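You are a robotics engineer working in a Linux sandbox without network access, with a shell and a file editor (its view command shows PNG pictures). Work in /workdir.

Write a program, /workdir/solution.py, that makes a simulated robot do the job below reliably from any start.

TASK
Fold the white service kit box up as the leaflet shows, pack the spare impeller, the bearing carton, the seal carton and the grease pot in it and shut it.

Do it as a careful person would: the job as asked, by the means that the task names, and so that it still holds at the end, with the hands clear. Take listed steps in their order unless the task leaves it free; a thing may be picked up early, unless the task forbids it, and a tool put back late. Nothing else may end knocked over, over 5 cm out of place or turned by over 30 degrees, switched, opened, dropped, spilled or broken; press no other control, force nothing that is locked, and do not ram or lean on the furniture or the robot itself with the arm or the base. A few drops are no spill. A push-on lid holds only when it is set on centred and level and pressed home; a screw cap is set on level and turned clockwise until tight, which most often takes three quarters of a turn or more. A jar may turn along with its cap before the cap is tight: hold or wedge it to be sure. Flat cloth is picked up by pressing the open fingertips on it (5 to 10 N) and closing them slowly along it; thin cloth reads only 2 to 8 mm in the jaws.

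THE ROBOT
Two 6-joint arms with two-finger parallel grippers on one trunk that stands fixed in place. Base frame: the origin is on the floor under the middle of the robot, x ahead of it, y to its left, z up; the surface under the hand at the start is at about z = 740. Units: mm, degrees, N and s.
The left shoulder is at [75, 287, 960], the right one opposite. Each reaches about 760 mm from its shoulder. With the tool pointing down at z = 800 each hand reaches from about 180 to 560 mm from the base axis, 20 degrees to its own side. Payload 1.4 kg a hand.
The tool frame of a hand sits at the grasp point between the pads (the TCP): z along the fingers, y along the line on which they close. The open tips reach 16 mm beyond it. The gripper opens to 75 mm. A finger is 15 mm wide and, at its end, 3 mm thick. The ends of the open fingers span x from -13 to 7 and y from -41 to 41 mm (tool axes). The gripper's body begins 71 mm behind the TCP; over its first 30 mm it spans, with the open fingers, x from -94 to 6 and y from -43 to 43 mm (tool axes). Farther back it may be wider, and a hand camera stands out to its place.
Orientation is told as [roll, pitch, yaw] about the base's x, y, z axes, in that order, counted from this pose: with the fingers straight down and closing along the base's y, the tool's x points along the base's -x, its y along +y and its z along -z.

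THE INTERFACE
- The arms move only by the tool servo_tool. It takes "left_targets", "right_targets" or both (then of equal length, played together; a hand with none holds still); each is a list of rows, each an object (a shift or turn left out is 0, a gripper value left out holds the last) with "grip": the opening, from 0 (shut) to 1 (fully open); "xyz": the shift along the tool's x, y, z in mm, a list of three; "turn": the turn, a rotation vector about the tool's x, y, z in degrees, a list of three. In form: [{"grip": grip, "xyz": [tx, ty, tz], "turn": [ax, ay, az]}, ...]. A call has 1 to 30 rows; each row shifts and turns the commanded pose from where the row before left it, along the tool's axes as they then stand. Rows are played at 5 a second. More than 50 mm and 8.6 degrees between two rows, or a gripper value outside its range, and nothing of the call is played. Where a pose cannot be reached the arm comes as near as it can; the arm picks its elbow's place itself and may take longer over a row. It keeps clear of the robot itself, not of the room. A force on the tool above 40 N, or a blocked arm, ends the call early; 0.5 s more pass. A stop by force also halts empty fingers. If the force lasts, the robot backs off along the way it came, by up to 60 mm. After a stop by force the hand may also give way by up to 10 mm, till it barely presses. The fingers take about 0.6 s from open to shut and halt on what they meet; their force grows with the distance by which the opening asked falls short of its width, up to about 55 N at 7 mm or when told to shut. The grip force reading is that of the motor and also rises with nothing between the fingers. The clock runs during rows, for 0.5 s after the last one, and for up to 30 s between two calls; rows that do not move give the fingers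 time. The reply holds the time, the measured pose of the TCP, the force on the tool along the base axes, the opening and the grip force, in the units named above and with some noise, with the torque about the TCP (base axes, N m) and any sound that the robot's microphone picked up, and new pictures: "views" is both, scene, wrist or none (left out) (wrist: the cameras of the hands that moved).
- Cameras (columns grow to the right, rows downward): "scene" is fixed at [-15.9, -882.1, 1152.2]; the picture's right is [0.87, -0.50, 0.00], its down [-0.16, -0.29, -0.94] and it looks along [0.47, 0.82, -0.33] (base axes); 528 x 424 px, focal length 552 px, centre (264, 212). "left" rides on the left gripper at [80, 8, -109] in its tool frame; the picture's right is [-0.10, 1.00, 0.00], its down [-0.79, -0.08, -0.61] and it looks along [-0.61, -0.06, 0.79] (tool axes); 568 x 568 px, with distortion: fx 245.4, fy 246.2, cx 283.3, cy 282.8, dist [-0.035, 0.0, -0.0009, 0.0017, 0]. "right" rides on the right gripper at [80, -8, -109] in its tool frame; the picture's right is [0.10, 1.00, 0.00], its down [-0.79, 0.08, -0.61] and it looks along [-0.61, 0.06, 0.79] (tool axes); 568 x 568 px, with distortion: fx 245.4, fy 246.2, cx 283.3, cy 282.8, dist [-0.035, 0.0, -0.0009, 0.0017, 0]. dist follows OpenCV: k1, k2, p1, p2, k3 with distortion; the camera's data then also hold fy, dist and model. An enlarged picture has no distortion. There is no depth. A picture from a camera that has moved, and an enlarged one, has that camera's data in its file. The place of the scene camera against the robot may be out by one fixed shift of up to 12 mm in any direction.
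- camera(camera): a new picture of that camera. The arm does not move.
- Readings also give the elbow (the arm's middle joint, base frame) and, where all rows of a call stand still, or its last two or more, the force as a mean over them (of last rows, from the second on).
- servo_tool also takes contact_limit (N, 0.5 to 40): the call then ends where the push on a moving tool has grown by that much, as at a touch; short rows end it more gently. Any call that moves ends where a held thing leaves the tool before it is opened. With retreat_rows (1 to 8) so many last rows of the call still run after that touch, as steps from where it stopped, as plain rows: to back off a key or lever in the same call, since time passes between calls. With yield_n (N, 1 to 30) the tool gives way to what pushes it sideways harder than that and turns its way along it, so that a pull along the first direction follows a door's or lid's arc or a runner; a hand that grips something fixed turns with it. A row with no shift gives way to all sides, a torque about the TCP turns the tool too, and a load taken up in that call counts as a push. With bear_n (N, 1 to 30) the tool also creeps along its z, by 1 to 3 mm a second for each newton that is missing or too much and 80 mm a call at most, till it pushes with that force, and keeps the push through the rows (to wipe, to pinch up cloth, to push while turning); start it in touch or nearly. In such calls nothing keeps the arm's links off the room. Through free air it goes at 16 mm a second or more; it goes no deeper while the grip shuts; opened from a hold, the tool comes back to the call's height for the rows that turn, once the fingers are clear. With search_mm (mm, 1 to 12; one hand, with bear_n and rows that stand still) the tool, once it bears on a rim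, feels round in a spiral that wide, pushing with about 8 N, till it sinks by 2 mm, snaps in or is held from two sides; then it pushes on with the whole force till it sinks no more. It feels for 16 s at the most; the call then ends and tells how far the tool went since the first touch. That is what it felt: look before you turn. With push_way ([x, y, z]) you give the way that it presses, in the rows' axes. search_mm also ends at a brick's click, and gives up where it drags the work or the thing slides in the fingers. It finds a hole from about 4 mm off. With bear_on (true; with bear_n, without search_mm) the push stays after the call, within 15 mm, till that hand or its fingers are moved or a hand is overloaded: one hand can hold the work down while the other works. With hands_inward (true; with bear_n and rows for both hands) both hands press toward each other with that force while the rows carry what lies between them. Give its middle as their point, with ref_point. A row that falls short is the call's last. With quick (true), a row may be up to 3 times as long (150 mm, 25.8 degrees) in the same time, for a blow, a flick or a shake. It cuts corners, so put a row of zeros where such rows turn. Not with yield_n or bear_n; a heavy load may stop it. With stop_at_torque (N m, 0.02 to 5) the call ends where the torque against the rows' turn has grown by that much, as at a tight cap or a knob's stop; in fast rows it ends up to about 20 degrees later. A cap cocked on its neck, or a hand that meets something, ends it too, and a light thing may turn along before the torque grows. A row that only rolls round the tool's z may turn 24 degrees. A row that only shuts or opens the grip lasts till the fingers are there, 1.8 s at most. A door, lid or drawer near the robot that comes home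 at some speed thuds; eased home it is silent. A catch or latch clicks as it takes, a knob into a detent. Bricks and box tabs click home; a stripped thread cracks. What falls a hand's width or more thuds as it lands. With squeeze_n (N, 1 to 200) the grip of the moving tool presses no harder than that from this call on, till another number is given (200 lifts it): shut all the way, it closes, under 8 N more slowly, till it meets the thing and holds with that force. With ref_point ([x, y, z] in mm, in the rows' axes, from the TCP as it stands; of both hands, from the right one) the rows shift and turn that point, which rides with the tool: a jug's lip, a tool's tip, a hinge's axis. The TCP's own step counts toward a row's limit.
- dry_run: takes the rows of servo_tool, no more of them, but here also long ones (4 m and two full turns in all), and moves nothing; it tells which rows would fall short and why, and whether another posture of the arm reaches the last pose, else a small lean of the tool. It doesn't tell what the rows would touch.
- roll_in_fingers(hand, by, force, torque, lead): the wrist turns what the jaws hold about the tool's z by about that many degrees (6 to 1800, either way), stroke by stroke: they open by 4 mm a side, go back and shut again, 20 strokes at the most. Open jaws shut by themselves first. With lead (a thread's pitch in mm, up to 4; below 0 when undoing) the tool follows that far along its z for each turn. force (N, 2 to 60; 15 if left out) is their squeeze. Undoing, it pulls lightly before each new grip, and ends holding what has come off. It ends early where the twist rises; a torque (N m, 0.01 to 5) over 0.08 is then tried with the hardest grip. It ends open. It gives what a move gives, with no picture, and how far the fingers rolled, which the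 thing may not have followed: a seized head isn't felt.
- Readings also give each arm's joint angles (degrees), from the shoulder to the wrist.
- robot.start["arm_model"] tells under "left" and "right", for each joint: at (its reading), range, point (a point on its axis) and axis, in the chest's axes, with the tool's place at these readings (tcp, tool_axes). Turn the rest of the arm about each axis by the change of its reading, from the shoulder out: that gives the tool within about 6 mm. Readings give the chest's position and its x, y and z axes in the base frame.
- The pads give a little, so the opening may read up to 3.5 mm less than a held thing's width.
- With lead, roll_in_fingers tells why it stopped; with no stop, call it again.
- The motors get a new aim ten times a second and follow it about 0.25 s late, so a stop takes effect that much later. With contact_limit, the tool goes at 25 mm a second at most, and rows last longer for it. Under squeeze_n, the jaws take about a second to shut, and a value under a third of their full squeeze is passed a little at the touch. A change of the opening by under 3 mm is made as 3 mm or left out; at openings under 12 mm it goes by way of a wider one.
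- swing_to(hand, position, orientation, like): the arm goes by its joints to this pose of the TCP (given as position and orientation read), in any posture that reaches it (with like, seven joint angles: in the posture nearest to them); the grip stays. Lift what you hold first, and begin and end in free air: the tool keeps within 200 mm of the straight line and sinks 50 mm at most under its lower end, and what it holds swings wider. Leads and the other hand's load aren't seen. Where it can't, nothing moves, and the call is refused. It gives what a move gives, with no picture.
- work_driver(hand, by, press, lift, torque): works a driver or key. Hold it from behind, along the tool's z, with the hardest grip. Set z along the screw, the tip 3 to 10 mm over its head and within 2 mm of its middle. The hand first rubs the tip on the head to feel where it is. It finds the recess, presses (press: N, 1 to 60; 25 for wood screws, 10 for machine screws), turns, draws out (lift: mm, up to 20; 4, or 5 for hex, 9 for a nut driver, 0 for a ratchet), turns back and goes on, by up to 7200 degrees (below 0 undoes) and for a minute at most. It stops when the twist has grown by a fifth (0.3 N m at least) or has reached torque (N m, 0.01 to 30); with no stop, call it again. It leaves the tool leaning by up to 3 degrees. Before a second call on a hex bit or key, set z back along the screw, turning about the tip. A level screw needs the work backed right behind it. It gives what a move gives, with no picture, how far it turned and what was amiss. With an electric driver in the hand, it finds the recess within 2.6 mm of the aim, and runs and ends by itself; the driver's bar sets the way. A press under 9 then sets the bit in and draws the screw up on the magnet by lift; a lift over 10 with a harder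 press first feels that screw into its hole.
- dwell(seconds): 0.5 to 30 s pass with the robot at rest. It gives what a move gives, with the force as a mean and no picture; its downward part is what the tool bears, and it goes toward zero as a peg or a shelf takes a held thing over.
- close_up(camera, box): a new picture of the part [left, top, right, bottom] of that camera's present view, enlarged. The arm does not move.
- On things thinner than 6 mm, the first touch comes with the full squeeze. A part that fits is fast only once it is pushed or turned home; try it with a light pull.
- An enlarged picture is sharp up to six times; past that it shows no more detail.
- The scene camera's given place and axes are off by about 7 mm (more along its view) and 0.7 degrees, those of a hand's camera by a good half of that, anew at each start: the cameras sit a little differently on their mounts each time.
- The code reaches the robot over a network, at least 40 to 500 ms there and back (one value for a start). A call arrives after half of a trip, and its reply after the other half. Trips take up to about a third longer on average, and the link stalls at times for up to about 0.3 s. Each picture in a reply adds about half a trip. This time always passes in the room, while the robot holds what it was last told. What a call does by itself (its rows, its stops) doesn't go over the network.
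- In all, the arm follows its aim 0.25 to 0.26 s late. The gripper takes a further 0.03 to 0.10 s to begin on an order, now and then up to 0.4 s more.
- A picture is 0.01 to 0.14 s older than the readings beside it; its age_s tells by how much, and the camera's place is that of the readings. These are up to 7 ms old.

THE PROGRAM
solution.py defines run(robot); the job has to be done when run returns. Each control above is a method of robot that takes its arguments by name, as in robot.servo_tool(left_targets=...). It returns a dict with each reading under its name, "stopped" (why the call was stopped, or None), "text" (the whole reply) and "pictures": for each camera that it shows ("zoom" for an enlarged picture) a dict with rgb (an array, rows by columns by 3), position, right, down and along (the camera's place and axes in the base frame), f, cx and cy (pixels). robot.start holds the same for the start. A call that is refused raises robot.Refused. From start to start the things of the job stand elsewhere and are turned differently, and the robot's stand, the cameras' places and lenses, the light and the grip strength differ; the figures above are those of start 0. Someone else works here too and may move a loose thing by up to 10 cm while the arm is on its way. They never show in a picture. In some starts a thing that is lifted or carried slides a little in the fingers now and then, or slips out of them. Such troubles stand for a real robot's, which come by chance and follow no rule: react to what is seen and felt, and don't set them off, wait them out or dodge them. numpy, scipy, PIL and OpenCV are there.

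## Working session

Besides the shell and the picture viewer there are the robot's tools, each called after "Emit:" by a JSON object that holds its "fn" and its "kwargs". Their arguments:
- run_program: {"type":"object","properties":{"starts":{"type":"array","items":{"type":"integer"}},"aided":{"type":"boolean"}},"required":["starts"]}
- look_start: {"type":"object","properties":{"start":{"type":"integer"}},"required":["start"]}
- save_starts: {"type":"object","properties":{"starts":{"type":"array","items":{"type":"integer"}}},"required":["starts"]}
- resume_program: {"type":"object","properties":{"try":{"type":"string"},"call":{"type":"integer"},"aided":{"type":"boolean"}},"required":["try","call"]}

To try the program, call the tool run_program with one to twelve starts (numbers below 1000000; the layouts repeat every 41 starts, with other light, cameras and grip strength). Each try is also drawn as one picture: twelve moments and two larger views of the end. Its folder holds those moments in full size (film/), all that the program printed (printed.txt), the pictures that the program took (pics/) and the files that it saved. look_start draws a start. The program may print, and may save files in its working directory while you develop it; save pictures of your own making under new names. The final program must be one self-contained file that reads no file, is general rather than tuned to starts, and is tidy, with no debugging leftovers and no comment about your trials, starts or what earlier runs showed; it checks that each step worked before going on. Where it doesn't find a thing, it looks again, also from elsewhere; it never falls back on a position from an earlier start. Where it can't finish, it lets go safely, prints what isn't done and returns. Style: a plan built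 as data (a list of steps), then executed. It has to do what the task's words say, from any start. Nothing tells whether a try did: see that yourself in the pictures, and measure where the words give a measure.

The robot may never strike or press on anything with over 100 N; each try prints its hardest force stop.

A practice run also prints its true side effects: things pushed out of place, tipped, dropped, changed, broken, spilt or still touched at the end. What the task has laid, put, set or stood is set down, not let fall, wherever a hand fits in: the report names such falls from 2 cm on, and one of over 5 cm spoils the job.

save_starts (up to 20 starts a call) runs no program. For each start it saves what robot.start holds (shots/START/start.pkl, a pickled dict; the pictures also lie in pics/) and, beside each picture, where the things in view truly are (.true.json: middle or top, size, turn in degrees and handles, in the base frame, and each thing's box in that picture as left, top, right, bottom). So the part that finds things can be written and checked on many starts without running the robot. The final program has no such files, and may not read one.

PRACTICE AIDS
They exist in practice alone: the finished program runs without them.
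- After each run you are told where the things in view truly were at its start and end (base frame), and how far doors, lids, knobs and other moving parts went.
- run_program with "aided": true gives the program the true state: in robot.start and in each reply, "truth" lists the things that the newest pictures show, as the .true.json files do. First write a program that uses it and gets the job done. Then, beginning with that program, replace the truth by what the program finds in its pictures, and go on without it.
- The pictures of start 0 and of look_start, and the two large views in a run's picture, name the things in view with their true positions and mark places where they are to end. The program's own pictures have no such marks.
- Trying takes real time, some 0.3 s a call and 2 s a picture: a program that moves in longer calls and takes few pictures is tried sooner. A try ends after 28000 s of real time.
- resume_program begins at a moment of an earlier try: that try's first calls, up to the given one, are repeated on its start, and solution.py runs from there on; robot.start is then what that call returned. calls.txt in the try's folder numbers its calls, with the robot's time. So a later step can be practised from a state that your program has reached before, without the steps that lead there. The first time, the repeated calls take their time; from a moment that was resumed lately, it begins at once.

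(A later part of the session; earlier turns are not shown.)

View /workdir/runs/004_start0/film.png

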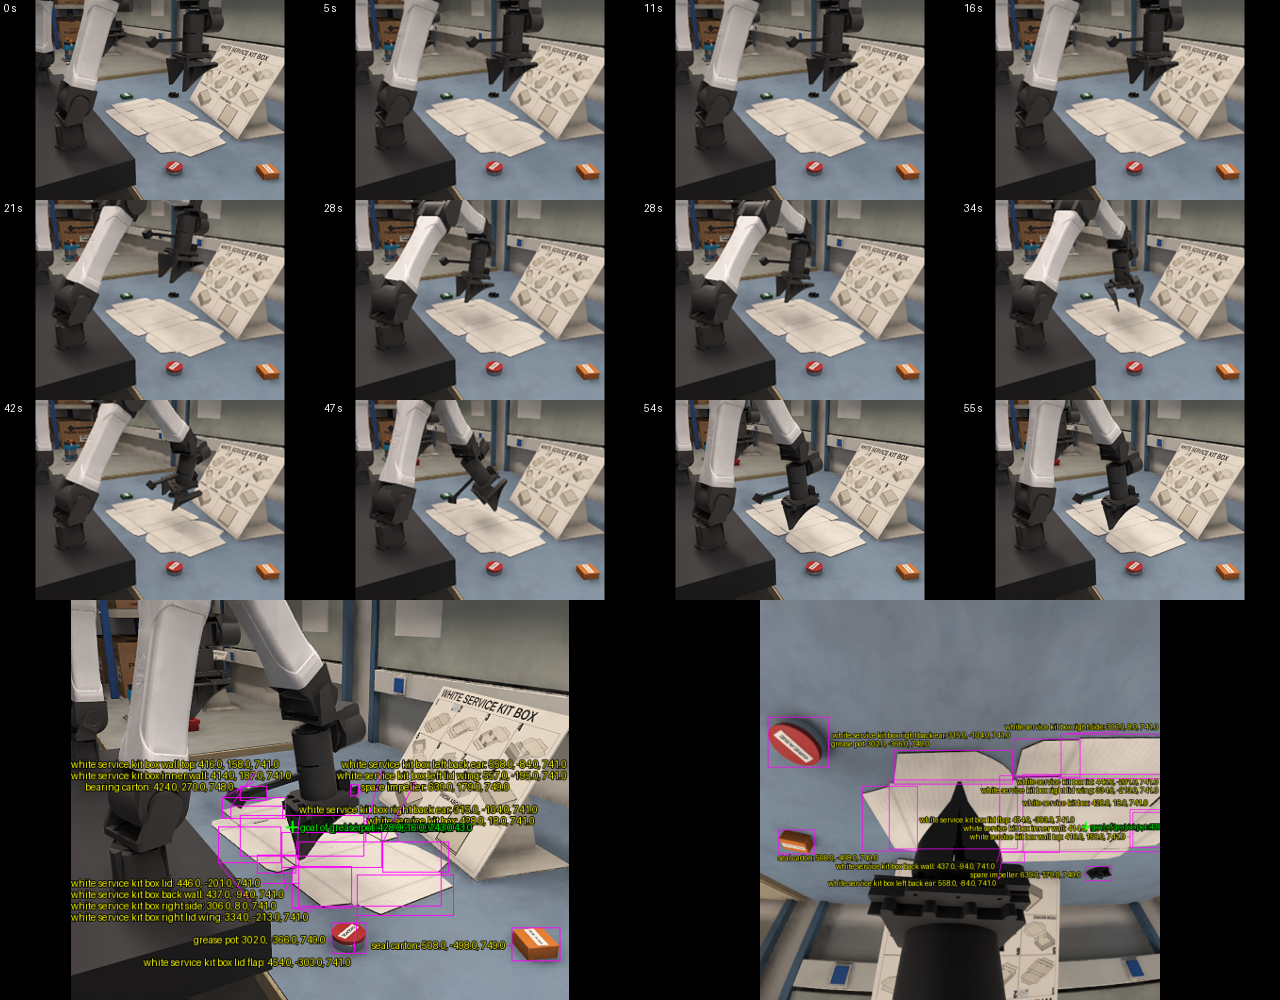

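```bash
cd /workdir; cat > dev/kin.py <<'EOF'
import numpy as np, pickle
from scipy.spatial.transform import Rotation as Ro
R0=np.diag([-1.,1,-1])
def rpy(r): return Ro.from_euler('xyz',r,degrees=True).as_matrix()@R0
def rot(ax,deg):
    ax=np.asarray(ax,float); x,y,z=ax/np.linalg.norm(ax); a=np.radians(deg); c,s=np.cos(a),np.sin(a); C=1-c
    return np.array([[c+x*x*C,x*y*C-z*s,x*z*C+y*s],[y*x*C+z*s,c+y*y*C,y*z*C-x*s],[z*x*C-y*s,z*y*C+x*s,c+z*z*C]])
class Arm:
    def __init__(s,st,h):
        m=st['arm_model'][h]; i=[0,1,3,4,5,6]
        s.at=np.array(m['at'])[i]; s.axis=np.array(m['axis'])[i]; s.pt=np.array(m['point'])[i]+st['chest position']
        s.rng=np.array(m['range'])[i]; s.tcp=np.array(m['tcp'])+st['chest position']; s.R=np.array(m['tool_axes']).T
    def fk(s,q,full=False):
        R=np.eye(3); t=np.zeros(3); A=[];P=[]
        for k in range(6):
            A.append(R@s.axis[k]); P.append(R@s.pt[k]+t)
            r=rot(s.axis[k],q[k]-s.at[k]); t=t+R@(s.pt[k]-r@s.pt[k]); R=R@r
        if full: return R@s.tcp+t,R@s.R,np.array(A),np.array(P)
        return R@s.tcp+t,R@s.R
def Q(r,h): return np.array(r[h+'_joint angles'])[[0,1,3,4,5,6]]
EOF
cat > dev/t1.py <<'EOF'
from kin import *
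np.set_printoptions(precision=2,suppress=True,linewidth=160)
st,log=pickle.load(open('../runs/004_start0/log.pkl','rb'))
a=Arm(st,'right')
for h,p,R,r in log[14:]:
    pp,RR=a.fk(Q(r,'right'))
    print(Q(r,'right'),pp-r['right_position'],np.degrees(Ro.from_matrix(RR@rpy(r['right_orientation']).T).as_rotvec()))
for i in (0,1,2,3):
  st=pickle.load(open(f'../shots/{i}/start.pkl','rb'))
  for h in ('left','right'):
    a=Arm(st,h); p,R,A,P=a.fk([0,0,90,90,90,0],True)
    print(i,h,p,R.ravel()); 
    if i==0: print(np.c_[A,P])
EOF
cd dev; python3 t1.py; cat > t2.py <<'EOF'
from kin import *
import cv2,json
def proj(pic,X):
    d=X-pic['position']; x=d@pic['right'];y=d@pic['down'];z=d@pic['along']
    x=x/z;y=y/z
    if 'dist' in pic:
        k1,k2,p1,p2,k3=pic['dist']; r2=x*x+y*y; g=1+k1*r2+k2*r2*r2
        x,y=x*g+2*p1*x*y+p2*(r2+2*x*x),y*g+p1*(r2+2*y*y)+2*p2*x*y
    return np.stack([pic['f']*x+pic['cx'],pic.get('fy',pic['f'])*y+pic['cy']],-1)
st,log=pickle.load(open('../runs/004_start0/log.pkl','rb'))
ims=[]
for k in (14,17,18,19):
    pic=log[k][3]['pictures']['right']
    ims.append(pic['rgb'])
cv2.imwrite('../view/a.png',np.vstack([np.hstack(ims[:2]),np.hstack(ims[2:])])[...,::-1])
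EOF
python3 t2.py
```

```text
[19.  36.8 64.4 86.3 87.9 17.8] [ 0.22 -0.31  0.23] [-0.01 -0.02  0.04]
[18.9 40.6 68.4 79.  87.9 18.1] [ 0.01 -0.15 -0.08] [-0.01 -0.05  0.01]
[ 0.2 32.1 98.2 60.7 89.3  0.8] [-0.48  0.06 -0.01] [0.04 0.1  0.07]
[35.2 46.6 69.9 70.2 85.4 34. ] [0.17 0.08 0.29] [ 0.05 -0.08 -0.08]
[26.9 42.8 80.9 48.6 94.  27.1] [-0.2  -0.38 -0.24] [-0.03  0.02 -0.08]
[ 33.6  41.   85.1  46.7  94.9 -45.6] [ 0.24 -0.39  0.51] [ 0.04 -0.08 -0.1 ]
[23.7 35.2 93.9 42.9 94.7 82.1] [ 0.07 -0.18  0.43] [ 0.09  0.03 -0.1 ]
[16.6 33.6 98.8 27.7 65.2 18.5] [-0.35  0.13  0.09] [ 0.05 -0.    0.12]
[ 35.   60.1  50.   79.4 118.8  40.1] [ 0.3  -0.44  0.16] [-0.02 -0.07 -0.03]
[ 33.4  24.8 117.    4.4 111.5  27.1] [-0.29  0.07  0.18] [-0.01  0.05  0.05]
[12.1 45.8 68.1 54.8 93.1 13. ] [-0.19 -0.06 -0.04] [-0.04  0.09  0.02]
[ 20.   14.3 129.7  27.4  93.2  19.5] [ 0.17 -0.37  0.25] [-0.02 -0.08 -0.04]
[ 20.1  14.3 129.9  27.   93.1  19.5] [0.16 0.14 0.07] [ 0.04 -0.03  0.06]
0 left [ 280.9   300.01 1043.85] [-1. -0.  0. -0.  1. -0. -0. -0. -1.]
[[   0.      0.     -1.     59.9   300.    919.2 ]
 [   0.      1.      0.     79.91  300.04  960.1 ]
 [   0.      1.      0.     79.82  299.98 1224.07]
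 [   0.      1.     -0.    324.87  300.   1284.12]
 [   1.     -0.      0.    364.39  300.02 1210.17]
 [  -0.      0.      1.    324.91  299.97 1174.82]]
0 right [ 280.92 -300.02 1043.85] [-1.  0.  0.  0.  1. -0. -0. -0. -1.]
[[   0.      0.      1.     59.9  -300.    919.2 ]
 [   0.      1.      0.     79.87 -299.99  960.1 ]
 [   0.      1.     -0.     79.86 -299.99 1224.1 ]
 [   0.      1.      0.    324.91 -299.98 1284.08]
 [  -1.      0.     -0.    364.43 -300.01 1210.08]
 [   0.     -0.     -1.    324.91 -300.04 1174.78]]
1 left [ 281.13  300.01 1043.79] [-1.  0.  0.  0.  1. -0. -0. -0. -1.]
1 right [ 281.11 -300.02 1043.82] [-1. -0. -0. -0.  1.  0. -0.  0. -1.]
2 left [ 281.01  299.96 1043.73] [-1.  0.  0. -0.  1. -0. -0. -0. -1.]
2 right [ 280.95 -300.02 1043.76] [-1.  0.  0. -0.  1.  0. -0.  0. -1.]
3 left [ 281.01  300.13 1043.69] [-1. -0. -0. -0.  1. -0.  0. -0. -1.]
3 right [ 280.98 -299.95 1043.67] [-1.  0. -0.  0.  1.  0. -0. -0. -1.]
```

View /workdir/view/a.png

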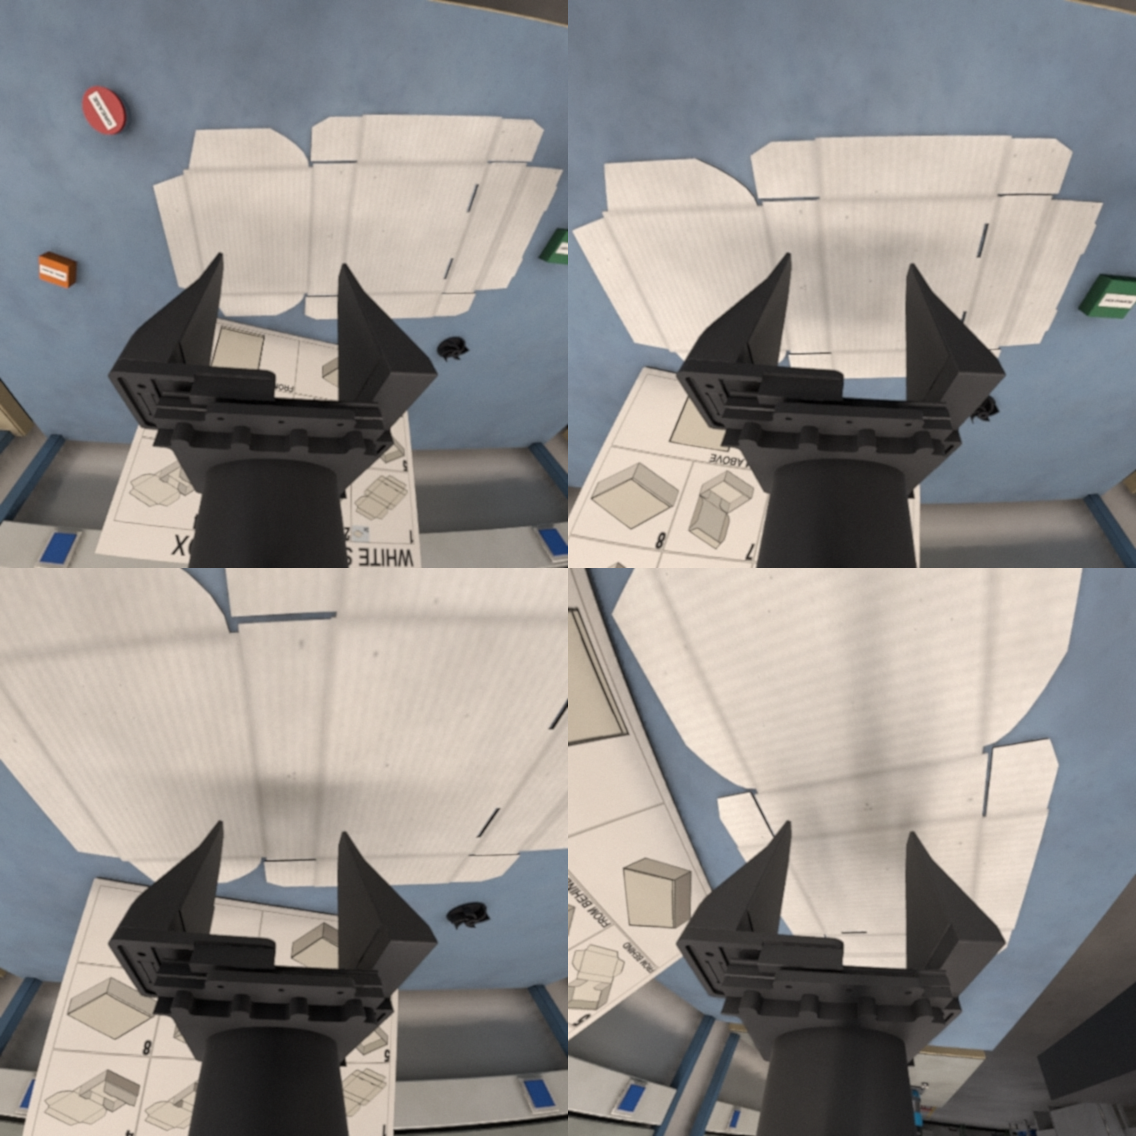

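```bash
cd /workdir
cat > dev/lib.py <<'EOF'
import numpy as np, pickle, cv2, time
from scipy.spatial.transform import Rotation as Ro
np.set_printoptions(precision=2,suppress=True,linewidth=170)
R0=np.diag([-1.,1,-1])
HANDS=('left','right')
def rpy(r): return Ro.from_euler('xyz',r,degrees=True).as_matrix()@R0
def rot(ax,deg):
    ax=np.asarray(ax,float); x,y,z=ax/np.linalg.norm(ax); a=np.radians(deg); c,s=np.cos(a),np.sin(a); C=1-c
    return np.array([[c+x*x*C,x*y*C-z*s,x*z*C+y*s],[y*x*C+z*s,c+y*y*C,y*z*C-x*s],[z*x*C-y*s,z*y*C+x*s,c+z*z*C]])
X,Y,Z=np.eye(3)
def rv(R): return np.degrees(Ro.from_matrix(R).as_rotvec())
def rm(v): return Ro.from_rotvec(np.radians(v)).as_matrix()
def unit(v): v=np.asarray(v,float); return v/np.linalg.norm(v)
LIM=np.array([[-148,173],[-88,118],[2,175],[-88,88],[2,178],[-118,118.]])
WR=np.array([44,0,166.3]); L1=264.; L2=np.hypot(245,60); A2=np.degrees(np.arctan2(60,245))
def sgn(h): return 1 if h=='right' else -1
def fk(h,q,full=False):
    s=sgn(h); b=np.array([60,-300.*s,960]); R1=rot(Z,s*q[0]); p2=b+R1@[20,0,0]
    R2=R1@rot(Y,q[1]); p3=p2+R2@[0,0,L1]; R3=R2@rot(Y,q[2]-90); p4=p3+R3@[245,0,60]
    R4=R3@rot(Y,q[3]-90); w=p4+R4@[0,0,-74]; R5=R4@rot(X,-s*(q[4]-90)); R=R5@rot(Z,-s*q[5])@R0
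    p=w+R@WR
    if full: return p,R,np.array([s*Z,R1@Y,R1@Y,R1@Y,-s*R4@X,-s*R5@Z]),np.array([b,p2,p3,p4,w,w])
    return p,R
def ik(h,p,R):
    s=sgn(h); w=p-R@WR-np.array([60,-300.*s,960]); a=np.degrees(np.arctan2(w[1],w[0]))
    M=rot(Z,-a)@R@R0
    rx=-np.degrees(np.arcsin(np.clip(M[1,2],-1,1))); ry=np.degrees(np.arctan2(M[0,2],M[2,2])); rz=np.degrees(np.arctan2(M[1,0],M[1,1]))
    r=np.hypot(w[0],w[1])-20+74*np.sin(np.radians(ry)); z=w[2]+74*np.cos(np.radians(ry)); d=np.hypot(r,z)
    c=(d*d-L1*L1-L2*L2)/(2*L1*L2)
    if abs(c)>1: return None
    e=np.arccos(c); q2=np.degrees(np.arctan2(r,z)-np.arctan2(L2*np.sin(e),L1+L2*np.cos(e))); q3=np.degrees(e)+A2
    return np.array([s*a,q2,q3,ry-q2-q3+180,90-s*rx,-s*rz])
def margin(h,p,R):
    q=ik(h,np.asarray(p,float),R)
    if q is None: return -99.
    return min((q-LIM[:,0]).min(),(LIM[:,1]-q).min(),q[2]-A2-12)
def Q(r,h): return np.array(r[h+'_joint angles'])[[0,1,3,4,5,6]]
def proj(pic,P):
    d=np.asarray(P,float)-pic['position']; z=d@pic['along']; x=d@pic['right']/z;y=d@pic['down']/z
    if 'dist' in pic:
        k1,k2,p1,p2,k3=pic['dist']; r2=x*x+y*y; g=1+k1*r2+k2*r2*r2
        x,y=x*g+2*p1*x*y+p2*(r2+2*x*x),y*g+p1*(r2+2*y*y)+2*p2*x*y
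    return np.stack([pic['f']*x+pic['cx'],pic.get('fy',pic['f'])*y+pic['cy']],-1)
class Bot:
    def __init__(s,robot):
        s.robot=robot; s.last=robot.start; s.log=[]
        s.cmd={h:(np.array(s.last[h+'_position']),rpy(s.last[h+'_orientation'])) for h in HANDS}
    def read(s,h): return np.array(s.last[h+'_position']),rpy(s.last[h+'_orientation'])
    def play(s,paths,step=30,turn=8,pad=1,views='none',**kw):
        """paths: hand -> list of (p,R,grip)"""
        n=len(next(iter(paths.values()))); rows={h:[] for h in paths}
        for i in range(n):
            m=1
            for h,w in paths.items():
                p0,Ra=s.cmd[h]; m=max(m,np.linalg.norm(w[i][0]-p0)/step,np.linalg.norm(rv(Ra.T@w[i][1]))/turn)
            m=int(np.ceil(m-1e-6))
            for h,w in paths.items():
                p0,Ra=s.cmd[h]; p,R,g=w[i]; p=np.asarray(p,float); d=rv(Ra.T@R)/m
                for k in range(m):
                    row={'xyz':(Ra.T@(p-p0)/m).tolist(),'turn':d.tolist()}; Ra=Ra@rm(d)
                    if margin(h,p0+(p-p0)*(k+1)/m,Ra)<0: raise RuntimeError(f'unreachable {h} {p0+(p-p0)*(k+1)/m} {ik(h,p0+(p-p0)*(k+1)/m,Ra)}')
                    if g is not None and k==0: row['grip']=float(g)
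                    rows[h].append(row)
                s.cmd[h]=(p,R)
        for h in rows: rows[h]+=[{'xyz':[0,0,0]}]*pad
        N=len(next(iter(rows.values())))
        for a in range(0,N,30):
            r=s.robot.servo_tool(**{h+'_targets':w[a:a+30] for h,w in rows.items()},views=views if a+30>=N else 'none',**kw)
            s.last=r; s.log.append((dict(s.cmd),r))
            odd=[k+': '+str(r[k]) for k in r if not k.startswith(('left_','right_','chest','left joints','right joints')) and k not in ('text','time','truth','pictures','stopped')]
            if r['stopped'] or odd: print('ODD',r['time'],r['stopped'],odd)
        return r
    def go(s,h,p,R,g=None,**kw): return s.play({h:[(np.asarray(p,float),R,g)]},**kw)
    def zoom(s,cam,box):
        r=s.robot.close_up(camera=cam,box=[int(round(b)) for b in box]); s.log.append((dict(s.cmd),dict(s.last,pictures=r['pictures'],zoom=cam))); return r['pictures']['zoom']
    def save(s): pickle.dump((s.robot.start,s.log),open('log.pkl','wb'))
EOF
cd dev; python3 -c "
from lib import *
st,log=pickle.load(open('../runs/004_start0/log.pkl','rb'))
for h,p,R,r in log[14:20]:
  for h in HANDS:
    pp,RR=fk(h,Q(r,h)); print(pp-r[h+'_position'],rv(RR@rpy(r[h+'_orientation']).T), ik(h,pp,RR)-Q(r,h))
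"
cat > e2.py <<'EOF'
import sys; sys.path.insert(0,'/workdir/dev')
from lib import *
def run(robot):
    b=Bot(robot); sc=robot.start['pictures']['scene']
    try:
        b.go('left',[300,400,950],rpy([0,0,0]))
        def shot(h,c,half):
            p,R=b.read(h); u=proj(sc,p+R@c); b.zoom('scene',[u[0]-half*1.245,u[1]-half,u[0]+half*1.245,u[1]+half])
        for o,g in [([0,0,-30],1),([0,0,60],1),([0,0,60],0)]:
            b.go('right',[340,-330,880],rpy(o),g,pad=4)
            shot('right',[-20,0,-80],90); shot('right',[0,0,-10],36)
        for p,o in [([430,-60,900],[0,0,0]),([400,0,860],[0,10,0]),([400,-200,860],[0,10,0]),([400,100,850],[0,0,0]),([430,0,830],[0,0,0]),([430,0,830],[0,0,80]),([430,0,830],[0,0,-50]),([430,0,830],[30,0,0]),([400,0,830],[-20,0,0]),([430,0,830],[0,-30,0]),([500,-100,830],[0,0,0]),([300,-100,830],[0,0,0]),([450,-100,800],[45,-20,0]),([430,0,830],[0,0,0]),([350,-300,830],[0,0,0]),([430,0,830],[0,0,0])]:
            b.go('right',p,rpy(o),1,views='wrist',pad=2)
            if p[2]==860 or p[2]==850:
                for bx in ([60,40,320,300],[260,40,520,300]): b.zoom('right',bx)
        b.go('right',[300,-400,900],rpy([0,0,0]))
        for p,o in [([430,60,900],[0,0,0]),([400,0,860],[0,10,0]),([400,200,860],[0,10,0]),([430,0,830],[0,0,0]),([430,0,830],[0,0,-80]),([430,0,830],[0,0,50]),([430,0,830],[-30,0,0]),([430,0,830],[0,-30,0]),([500,100,830],[0,0,0]),([300,100,830],[0,0,0]),([450,100,800],[-45,-20,0]),([430,0,830],[0,0,0])]:
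            b.go('left',p,rpy(o),1,views='wrist',pad=2)
    finally: b.save()
EOF
cp e2.py ../solution.py
```

```text
[-0.08  0.03  0.01] [-0.05  0.07  0.  ] [-0. -0. -0.  0.  0. -0.]
[ 0.28 -0.3   0.09] [-0.01 -0.02  0.04] [-0.  0.  0. -0.  0. -0.]
[-0.18  0.13  0.01] [-0.05  0.07  0.  ] [-0. -0. -0.  0.  0. -0.]
[ 0.07 -0.14 -0.22] [-0.01 -0.05  0.02] [ 0. -0.  0.  0.  0.  0.]
[-0.18  0.03  0.01] [-0.05  0.07  0.  ] [-0. -0. -0.  0.  0. -0.]
[-0.4   0.08 -0.13] [0.04 0.11 0.08] [-0.  0.  0. -0.  0. -0.]
[-0.28  0.03  0.11] [-0.05  0.07  0.  ] [-0. -0. -0.  0.  0. -0.]
[0.23 0.08 0.16] [ 0.05 -0.08 -0.07] [ 0.  0.  0. -0.  0.  0.]
[-0.38  0.03  0.11] [-0.05  0.07  0.  ] [-0. -0. -0.  0.  0. -0.]
[-0.12 -0.36 -0.38] [-0.03  0.03 -0.07] [-0.  0. -0. -0.  0.  0.]
[-0.38 -0.07  0.11] [-0.05  0.07  0.  ] [-0. -0. -0.  0.  0. -0.]
[ 0.34 -0.36  0.37] [ 0.04 -0.07 -0.09] [ 0.  0.  0. -0.  0.  0.]
```

Emit:
{"fn": "run_program", "kwargs": {"starts": [0], "aided": true}}

```text
start 0: the program crashed; ended at 16 s after 11 calls; force stops 0; side effects: none; picture: runs/005_start0/film.png
truly, at the start (base frame, mm): white service kit box middle [428.0, 18.0, 741.0], turned -175.0 degrees; spare impeller middle [639.0, 179.0, 749.0], turned 109.0 degrees; white service kit box inside top [428.0, 16.0, 743.0], turned -175.0 degrees; bearing carton middle [424.0, 270.0, 748.0], turned -92.0 degrees; seal carton middle [508.0, -498.0, 749.0], turned -111.0 degrees; grease pot middle [302.0, -366.0, 749.0], turned -155.0 degrees; white service kit box right lid wing middle [334.0, -213.0, 741.0], turned to 0.0 degrees (shut 90.0, open 0.0); white service kit box lid middle [446.0, -201.0, 741.0], turned to 0.0 degrees (shut 90.0, open 0.0); white service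 kit box lid flap middle [454.0, -303.0, 741.0], turned to 0.0 degrees (shut 90.0, open 0.0); white service kit box right back ear middle [315.0, -104.0, 741.0], turned to 0.0 degrees (shut 90.0, open 0.0); white service kit box right front ear middle [297.0, 120.0, 741.0], turned to -0.0 degrees (shut 90.0, open 0.0); white service kit box back wall middle [437.0, -94.0, 741.0], turned to -0.0 degrees (shut 90.0, open 0.0); white service kit box right side middle [306.0, 8.0, 741.0], turned to 0.0 degrees (shut 90.0, open 0.0); white service kit box left lid wing middle [557.0, -195.0, 741.0], turned to 0.0 degrees (shut 90.0, open 0.0); white service kit box front wall middle [419.0, 130.0, 741.0], turned to -0.0 degrees (shut 90.0, open 0.0); white service kit box wall top middle [416.0, 158.0, 741.0], turned to -0.0 degrees (shut 90.0, open 0.0)
truly, at the end (base frame, mm): white service kit box middle [428.0, 18.0, 741.0], turned -175.0 degrees; spare impeller middle [639.0, 179.0, 749.0], turned 109.0 degrees; white service kit box inside top [428.0, 16.0, 743.0], turned -175.0 degrees; bearing carton middle [424.0, 270.0, 748.0], turned -92.0 degrees; seal carton middle [508.0, -498.0, 749.0], turned -111.0 degrees; grease pot middle [302.0, -366.0, 749.0], turned -155.0 degrees; white service kit box back wall middle [437.0, -94.0, 741.0], turned to -0.0 degrees (shut 90.0, open 0.0); white service kit box right back ear middle [315.0, -104.0, 741.0], turned to 0.0 degrees (shut 90.0, open 0.0); white service kit box left back ear middle [558.0, -84.0, 741.0], turned to 0.0 degrees (shut 90.0, open 0.0); white service kit box lid middle [446.0, -201.0, 741.0], turned to 0.0 degrees (shut 90.0, open 0.0); white service kit box right side middle [306.0, 8.0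, 741.0], turned to 0.0 degrees (shut 90.0, open 0.0); white service kit box left side middle [550.0, 28.0, 741.0], turned to 0.0 degrees (shut 90.0, open 0.0); white service kit box right lid wing middle [334.0, -213.0, 741.0], turned to 0.0 degrees (shut 90.0, open 0.0); white service kit box left lid wing middle [557.0, -195.0, 741.0], turned to 0.0 degrees (shut 90.0, open 0.0); white service kit box front wall middle [419.0, 130.0, 741.0], turned to -0.0 degrees (shut 90.0, open 0.0); white service kit box wall top middle [416.0, 158.0, 741.0], turned to -0.0 degrees (shut 90.0, open 0.0)
truly, parts that move: white service kit box right lid wing turns from 90 (shut) to 0 (open) degrees: 0 at the start, 0 to 0 on the way, 0 at the end; white service kit box lid turns from 90 (shut) to 0 (open) degrees: 0 at the start, 0 to 0 on the way, 0 at the end; white service kit box lid flap turns from 90 (shut) to 0 (open) degrees: 0 at the start, 0 to 0 on the way, 0 at the end; white service kit box right back ear turns from 90 (shut) to 0 (open) degrees: 0 at the start, 0 to 0 on the way, 0 at the end; white service kit box right front ear turns from 90 (shut) to 0 (open) degrees: -0 at the start, -0 to -0 on the way, -0 at the end; white service kit box back wall turns from 90 (shut) to 0 (open) degrees: -0 at the start, -0 to -0 on the way, -0 at the end; white service kit box right side turns from 90 (shut) to 0 (open) degrees: 0 at the start, 0 to 0 on the way, 0 at the end; white service kit box left lid wing turns from 90 (shut) to 0 (open) degrees: 0 at the start, 0 to 0 on the way, 0 at the end
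Traceback (most recent call last):
  File "solution.py", line 13, in run
    b.go('right',p,rpy(o),1,views='wrist',pad=2)
    ~~~~^^^^^^^^^^^^^^^^^^^^^^^^^^^^^^^^^^^^^^^^
  File "/workdir/dev/lib.py", line 73, in go
    def go(s,h,p,R,g=None,**kw): return s.play({h:[(np.asarray(p,float),R,g)]},**kw)
                                        ~~~~~~^^^^^^^^^^^^^^^^^^^^^^^^^^^^^^^^^^^^^^
  File "/workdir/dev/lib.py", line 61, in play
    if margin(h,p0+(p-p0)*(k+1)/m,Ra)<0: raise RuntimeError(f'unreachable {h} {p0+(p-p0)*(k+1)/m} {ik(h,p0+(p-p0)*(k+1)/m,Ra)}')
                                         ^^^^^^^^^^^^^^^^^^^^^^^^^^^^^^^^^^^^^^^^^^^^^^^^^^^^^^^^^^^^^^^^^^^^^^^^^^^^^^^^^^^^^^^
RuntimeError: unreachable right [410.   -20.   873.33] [34.14 63.06 34.44 88.02 86.26 33.96]
```

```bash
cd /workdir/dev; python3 -c "
from lib import *
# max radial TCP reach from J1 axis vs pitch (positive = fingers point back toward the arm)
for roll6 in (0,90):
  print('tool roll',roll6)
  for z in (756,800,850,900,950):
    out=[]
    for pit in (-75,-60,-45,-30,-15,0,10,20,30,40,50):
        R=rot(Y,pit)@rot(Z,roll6)@R0
        ok=[r for r in range(60,800,5) if margin('right',[60+r,-300,z],R)>1]
        out.append(f'{pit}:{min(ok)}-{max(ok)}' if ok else f'{pit}:--')
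    print(z,' '.join(out))
"
python3 - <<'EOF'
import re
s=open('/workdir/dev/e2.py').read()
s=s.replace("[400,0,860],[0,10,0]","[380,-30,860],[0,5,0]",1).replace("[400,100,850],[0,0,0]","[400,60,850],[0,0,0]").replace("[400,0,860],[0,10,0]","[380,30,860],[0,5,0]")
s=s.replace("            b.go('right',p,rpy(o),1,views='wrist',pad=2)","            if margin('right',p,rpy(o))<2: print('skip',p,o); continue\n            b.go('right',p,rpy(o),1,views='wrist',pad=2)")
s=s.replace("            b.go('left',p,rpy(o),1,views='wrist',pad=2)","            if margin('left',p,rpy(o))<2: print('skip',p,o); continue\n            b.go('left',p,rpy(o),1,views='wrist',pad=2)")
open('/workdir/solution.py','w').write(s)
EOF
```

```text
tool roll 0
756 -75:465-740 -60:325-715 -45:250-670 -30:190-610 -15:120-550 0:60-485 10:60-445 20:60-405 30:60-355 40:60-305 50:60-255
800 -75:425-750 -60:300-715 -45:240-670 -30:160-610 -15:75-545 0:60-480 10:60-440 20:60-390 30:60-340 40:60-285 50:60-235
850 -75:345-750 -60:285-715 -45:140-660 -30:70-600 -15:60-530 0:60-470 10:60-420 20:60-365 30:60-310 40:60-250 50:60-200
900 -75:320-750 -60:185-705 -45:115-650 -30:60-585 -15:60-515 0:60-450 10:60-390 20:60-325 30:60-260 40:60-195 50:60-145
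950 -75:220-740 -60:160-695 -45:90-630 -30:60-565 -15:60-495 0:60-410 10:60-335 20:60-250 30:60-145 40:-- 50:--
tool roll 90
756 -75:60-740 -60:60-730 -45:60-695 -30:225-650 -15:160-590 0:95-525 10:60-485 20:60-440 30:60-385 40:60-325 50:60-265
800 -75:60-750 -60:60-735 -45:60-700 -30:210-645 -15:125-585 0:60-520 10:60-480 20:60-425 30:60-365 40:60-300 50:60-240
850 -75:60-760 -60:60-735 -45:60-695 -30:60-640 -15:60-575 0:60-510 10:60-460 20:60-395 30:60-325 40:60-255 50:60-195
900 -75:60-760 -60:60-735 -45:90-685 -30:70-625 -15:60-560 0:60-490 10:60-425 20:60-345 30:60-260 40:60-175 50:60-105
950 -75:150-760 -60:140-725 -45:120-675 -30:95-610 -15:70-540 0:65-455 10:80-365 20:110-250 30:-- 40:-- 50:--
```

Emit:
{"fn": "run_program", "kwargs": {"starts": [0]}}

```text
start 0: the program ran to its end; ended at 88 s after 39 calls; force stops 0; side effects: none; picture: runs/006_start0/film.png
truly, at the start (base frame, mm): white service kit box middle [428.0, 18.0, 741.0], turned -175.0 degrees; spare impeller middle [639.0, 179.0, 749.0], turned 109.0 degrees; white service kit box inside top [428.0, 16.0, 743.0], turned -175.0 degrees; bearing carton middle [424.0, 270.0, 748.0], turned -92.0 degrees; seal carton middle [508.0, -498.0, 749.0], turned -111.0 degrees; grease pot middle [302.0, -366.0, 749.0], turned -155.0 degrees; white service kit box right lid wing middle [334.0, -213.0, 741.0], turned to 0.0 degrees (shut 90.0, open 0.0); white service kit box lid middle [446.0, -201.0, 741.0], turned to 0.0 degrees (shut 90.0, open 0.0); white service kit box lid flap middle [454.0, -303.0, 741.0], turned to 0.0 degrees (shut 90.0, open 0.0); white service kit box right back ear middle [315.0, -104.0, 741.0], turned to 0.0 degrees (shut 90.0, open 0.0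); white service kit box right front ear middle [297.0, 120.0, 741.0], turned to -0.0 degrees (shut 90.0, open 0.0); white service kit box back wall middle [437.0, -94.0, 741.0], turned to -0.0 degrees (shut 90.0, open 0.0); white service kit box right side middle [306.0, 8.0, 741.0], turned to 0.0 degrees (shut 90.0, open 0.0); white service kit box left lid wing middle [557.0, -195.0, 741.0], turned to 0.0 degrees (shut 90.0, open 0.0); white service kit box front wall middle [419.0, 130.0, 741.0], turned to -0.0 degrees (shut 90.0, open 0.0); white service kit box wall top middle [416.0, 158.0, 741.0], turned to -0.0 degrees (shut 90.0, open 0.0)
truly, at the end (base frame, mm): white service kit box middle [428.0, 18.0, 741.0], turned -175.0 degrees; spare impeller middle [639.0, 179.0, 749.0], turned 109.0 degrees; white service kit box inside top [428.0, 16.0, 743.0], turned -175.0 degrees; bearing carton middle [424.0, 270.0, 748.0], turned -92.0 degrees; seal carton middle [508.0, -498.0, 749.0], turned -111.0 degrees; grease pot middle [302.0, -366.0, 749.0], turned -155.0 degrees; white service kit box back wall middle [437.0, -94.0, 741.0], turned to -0.0 degrees (shut 90.0, open 0.0); white service kit box left side middle [550.0, 28.0, 741.0], turned to 0.0 degrees (shut 90.0, open 0.0); white service kit box right side middle [306.0, 8.0, 741.0], turned to 0.0 degrees (shut 90.0, open 0.0); white service kit box front wall middle [419.0, 130.0, 741.0], turned to -0.0 degrees (shut 90.0, open 0.0); white service kit box left back ear middle [558.0, -84.0, 741.0], turned to 0.0 degrees (shut 90.0, open 0.0); white service kit box right back ear middle [315.0, -104.0, 741.0], turned to 0.0 degrees (shut 90.0, open 0.0); white service kit box wall top middle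 [416.0, 158.0, 741.0], turned to -0.0 degrees (shut 90.0, open 0.0); white service kit box left front ear middle [540.0, 140.0, 741.0], turned to -0.0 degrees (shut 90.0, open 0.0); white service kit box right front ear middle [297.0, 120.0, 741.0], turned to -0.0 degrees (shut 90.0, open 0.0); white service kit box inner wall middle [414.0, 187.0, 741.0], turned to -0.0 degrees (shut 90.0, open 0.0)
truly, parts that move: white service kit box right lid wing turns from 90 (shut) to 0 (open) degrees: 0 at the start, 0 to 0 on the way, 0 at the end; white service kit box lid turns from 90 (shut) to 0 (open) degrees: 0 at the start, 0 to 0 on the way, 0 at the end; white service kit box lid flap turns from 90 (shut) to 0 (open) degrees: 0 at the start, 0 to 0 on the way, 0 at the end; white service kit box right back ear turns from 90 (shut) to 0 (open) degrees: 0 at the start, 0 to 0 on the way, 0 at the end; white service kit box right front ear turns from 90 (shut) to 0 (open) degrees: -0 at the start, -0 to -0 on the way, -0 at the end; white service kit box back wall turns from 90 (shut) to 0 (open) degrees: -0 at the start, -0 to -0 on the way, -0 at the end; white service kit box right side turns from 90 (shut) to 0 (open) degrees: 0 at the start, 0 to 0 on the way, 0 at the end; white service kit box left lid wing turns from 90 (shut) to 0 (open) degrees: 0 at the start, 0 to 0 on the way, 0 at the end
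skip [400, 60, 850] [0, 0, 0]
skip [400, 0, 830] [-20, 0, 0]
skip [500, -100, 830] [0, 0, 0]
skip [500, 100, 830] [0, 0, 0]
```

```bash
cd /workdir/dev; python3 -c "
from lib import *
st,log=pickle.load(open('../runs/006_start0/log.pkl','rb'))
z=[r['pictures']['zoom']['rgb'] for c,r in log if r.get('zoom')=='scene']
z=[np.clip(255*(a/255.)**0.6,0,255).astype(np.uint8) for a in z]
cv2.imwrite('../view/a.png',np.vstack([np.hstack(z[0::2]),np.hstack(z[1::2])])[...,::-1])
"
```

```text
(no output)
```

View /workdir/view/a.png

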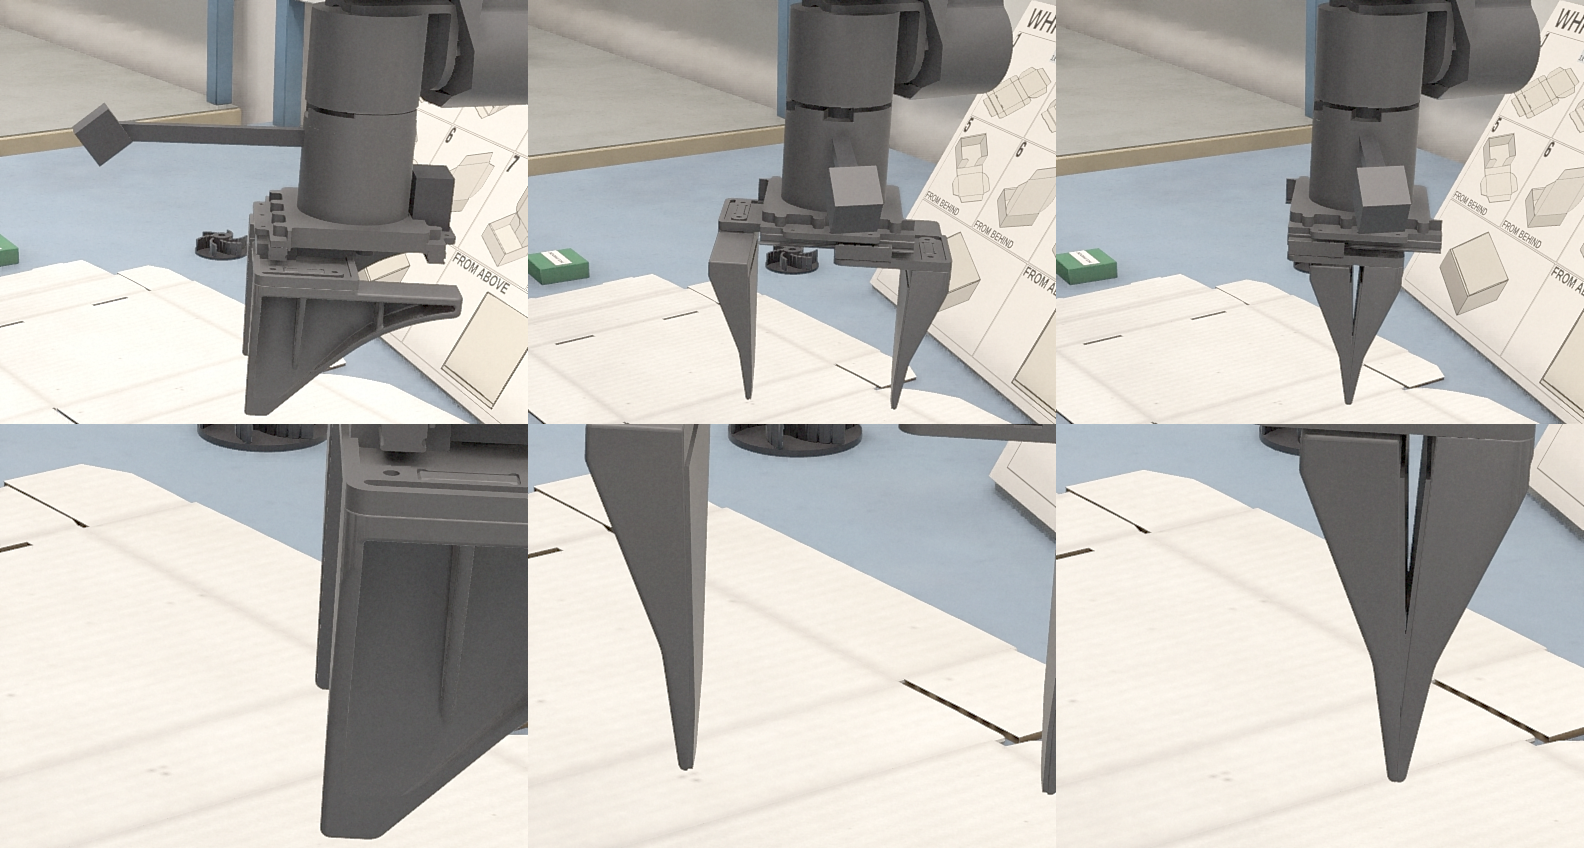

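```bash
cd /workdir
cd dev; cat > t3.py <<'EOF'
from lib import *
st,log=pickle.load(open('../runs/006_start0/log.pkl','rb'))
c=np.array([428,18,743.]); Rb=rot(Z,-175.3)
S=2.5
u,v=np.meshgrid(np.arange(-170,170,1/S),np.arange(-220,370,1/S),indexing='ij')
P=c+u[...,None]*Rb[:,0]+v[...,None]*Rb[:,1]
pics=[p for c_,r in log for k,p in r['pictures'].items() if k=='right' or r.get('zoom')=='right']
out=[]
for pic in (pics[0],):
    m=proj(pic,P).astype(np.float32); out.append(cv2.remap(pic['rgb'],m[...,0],m[...,1],cv2.INTER_CUBIC))
im=np.zeros_like(out[0])
for pic in (pics[5],pics[6],pics[2],pics[3])[::1]:
    m=proj(pic,P).astype(np.float32); a=cv2.remap(pic['rgb'],m[...,0],m[...,1],cv2.INTER_CUBIC); k=a.min(-1)>60; im[k]=a[k]
out.append(im)
for im in out:
  for x in range(-200,370,20): 
    cv2.line(im,(int((x+220)*S),0),(int((x+220)*S),10),(255,0,0)); cv2.putText(im,str(x),(int((x+220)*S)-10,22),0,0.35,(255,255,0))
  for y in range(-160,170,20): 
    cv2.line(im,(0,int((y+170)*S)),(10,int((y+170)*S)),(255,0,0)); cv2.putText(im,str(y),(12,int((y+170)*S)+3),0,0.35,(255,255,0))
cv2.imwrite('../view/a.png',out[1][...,::-1])
EOF
python3 t3.py
```

```text
(no output)
```

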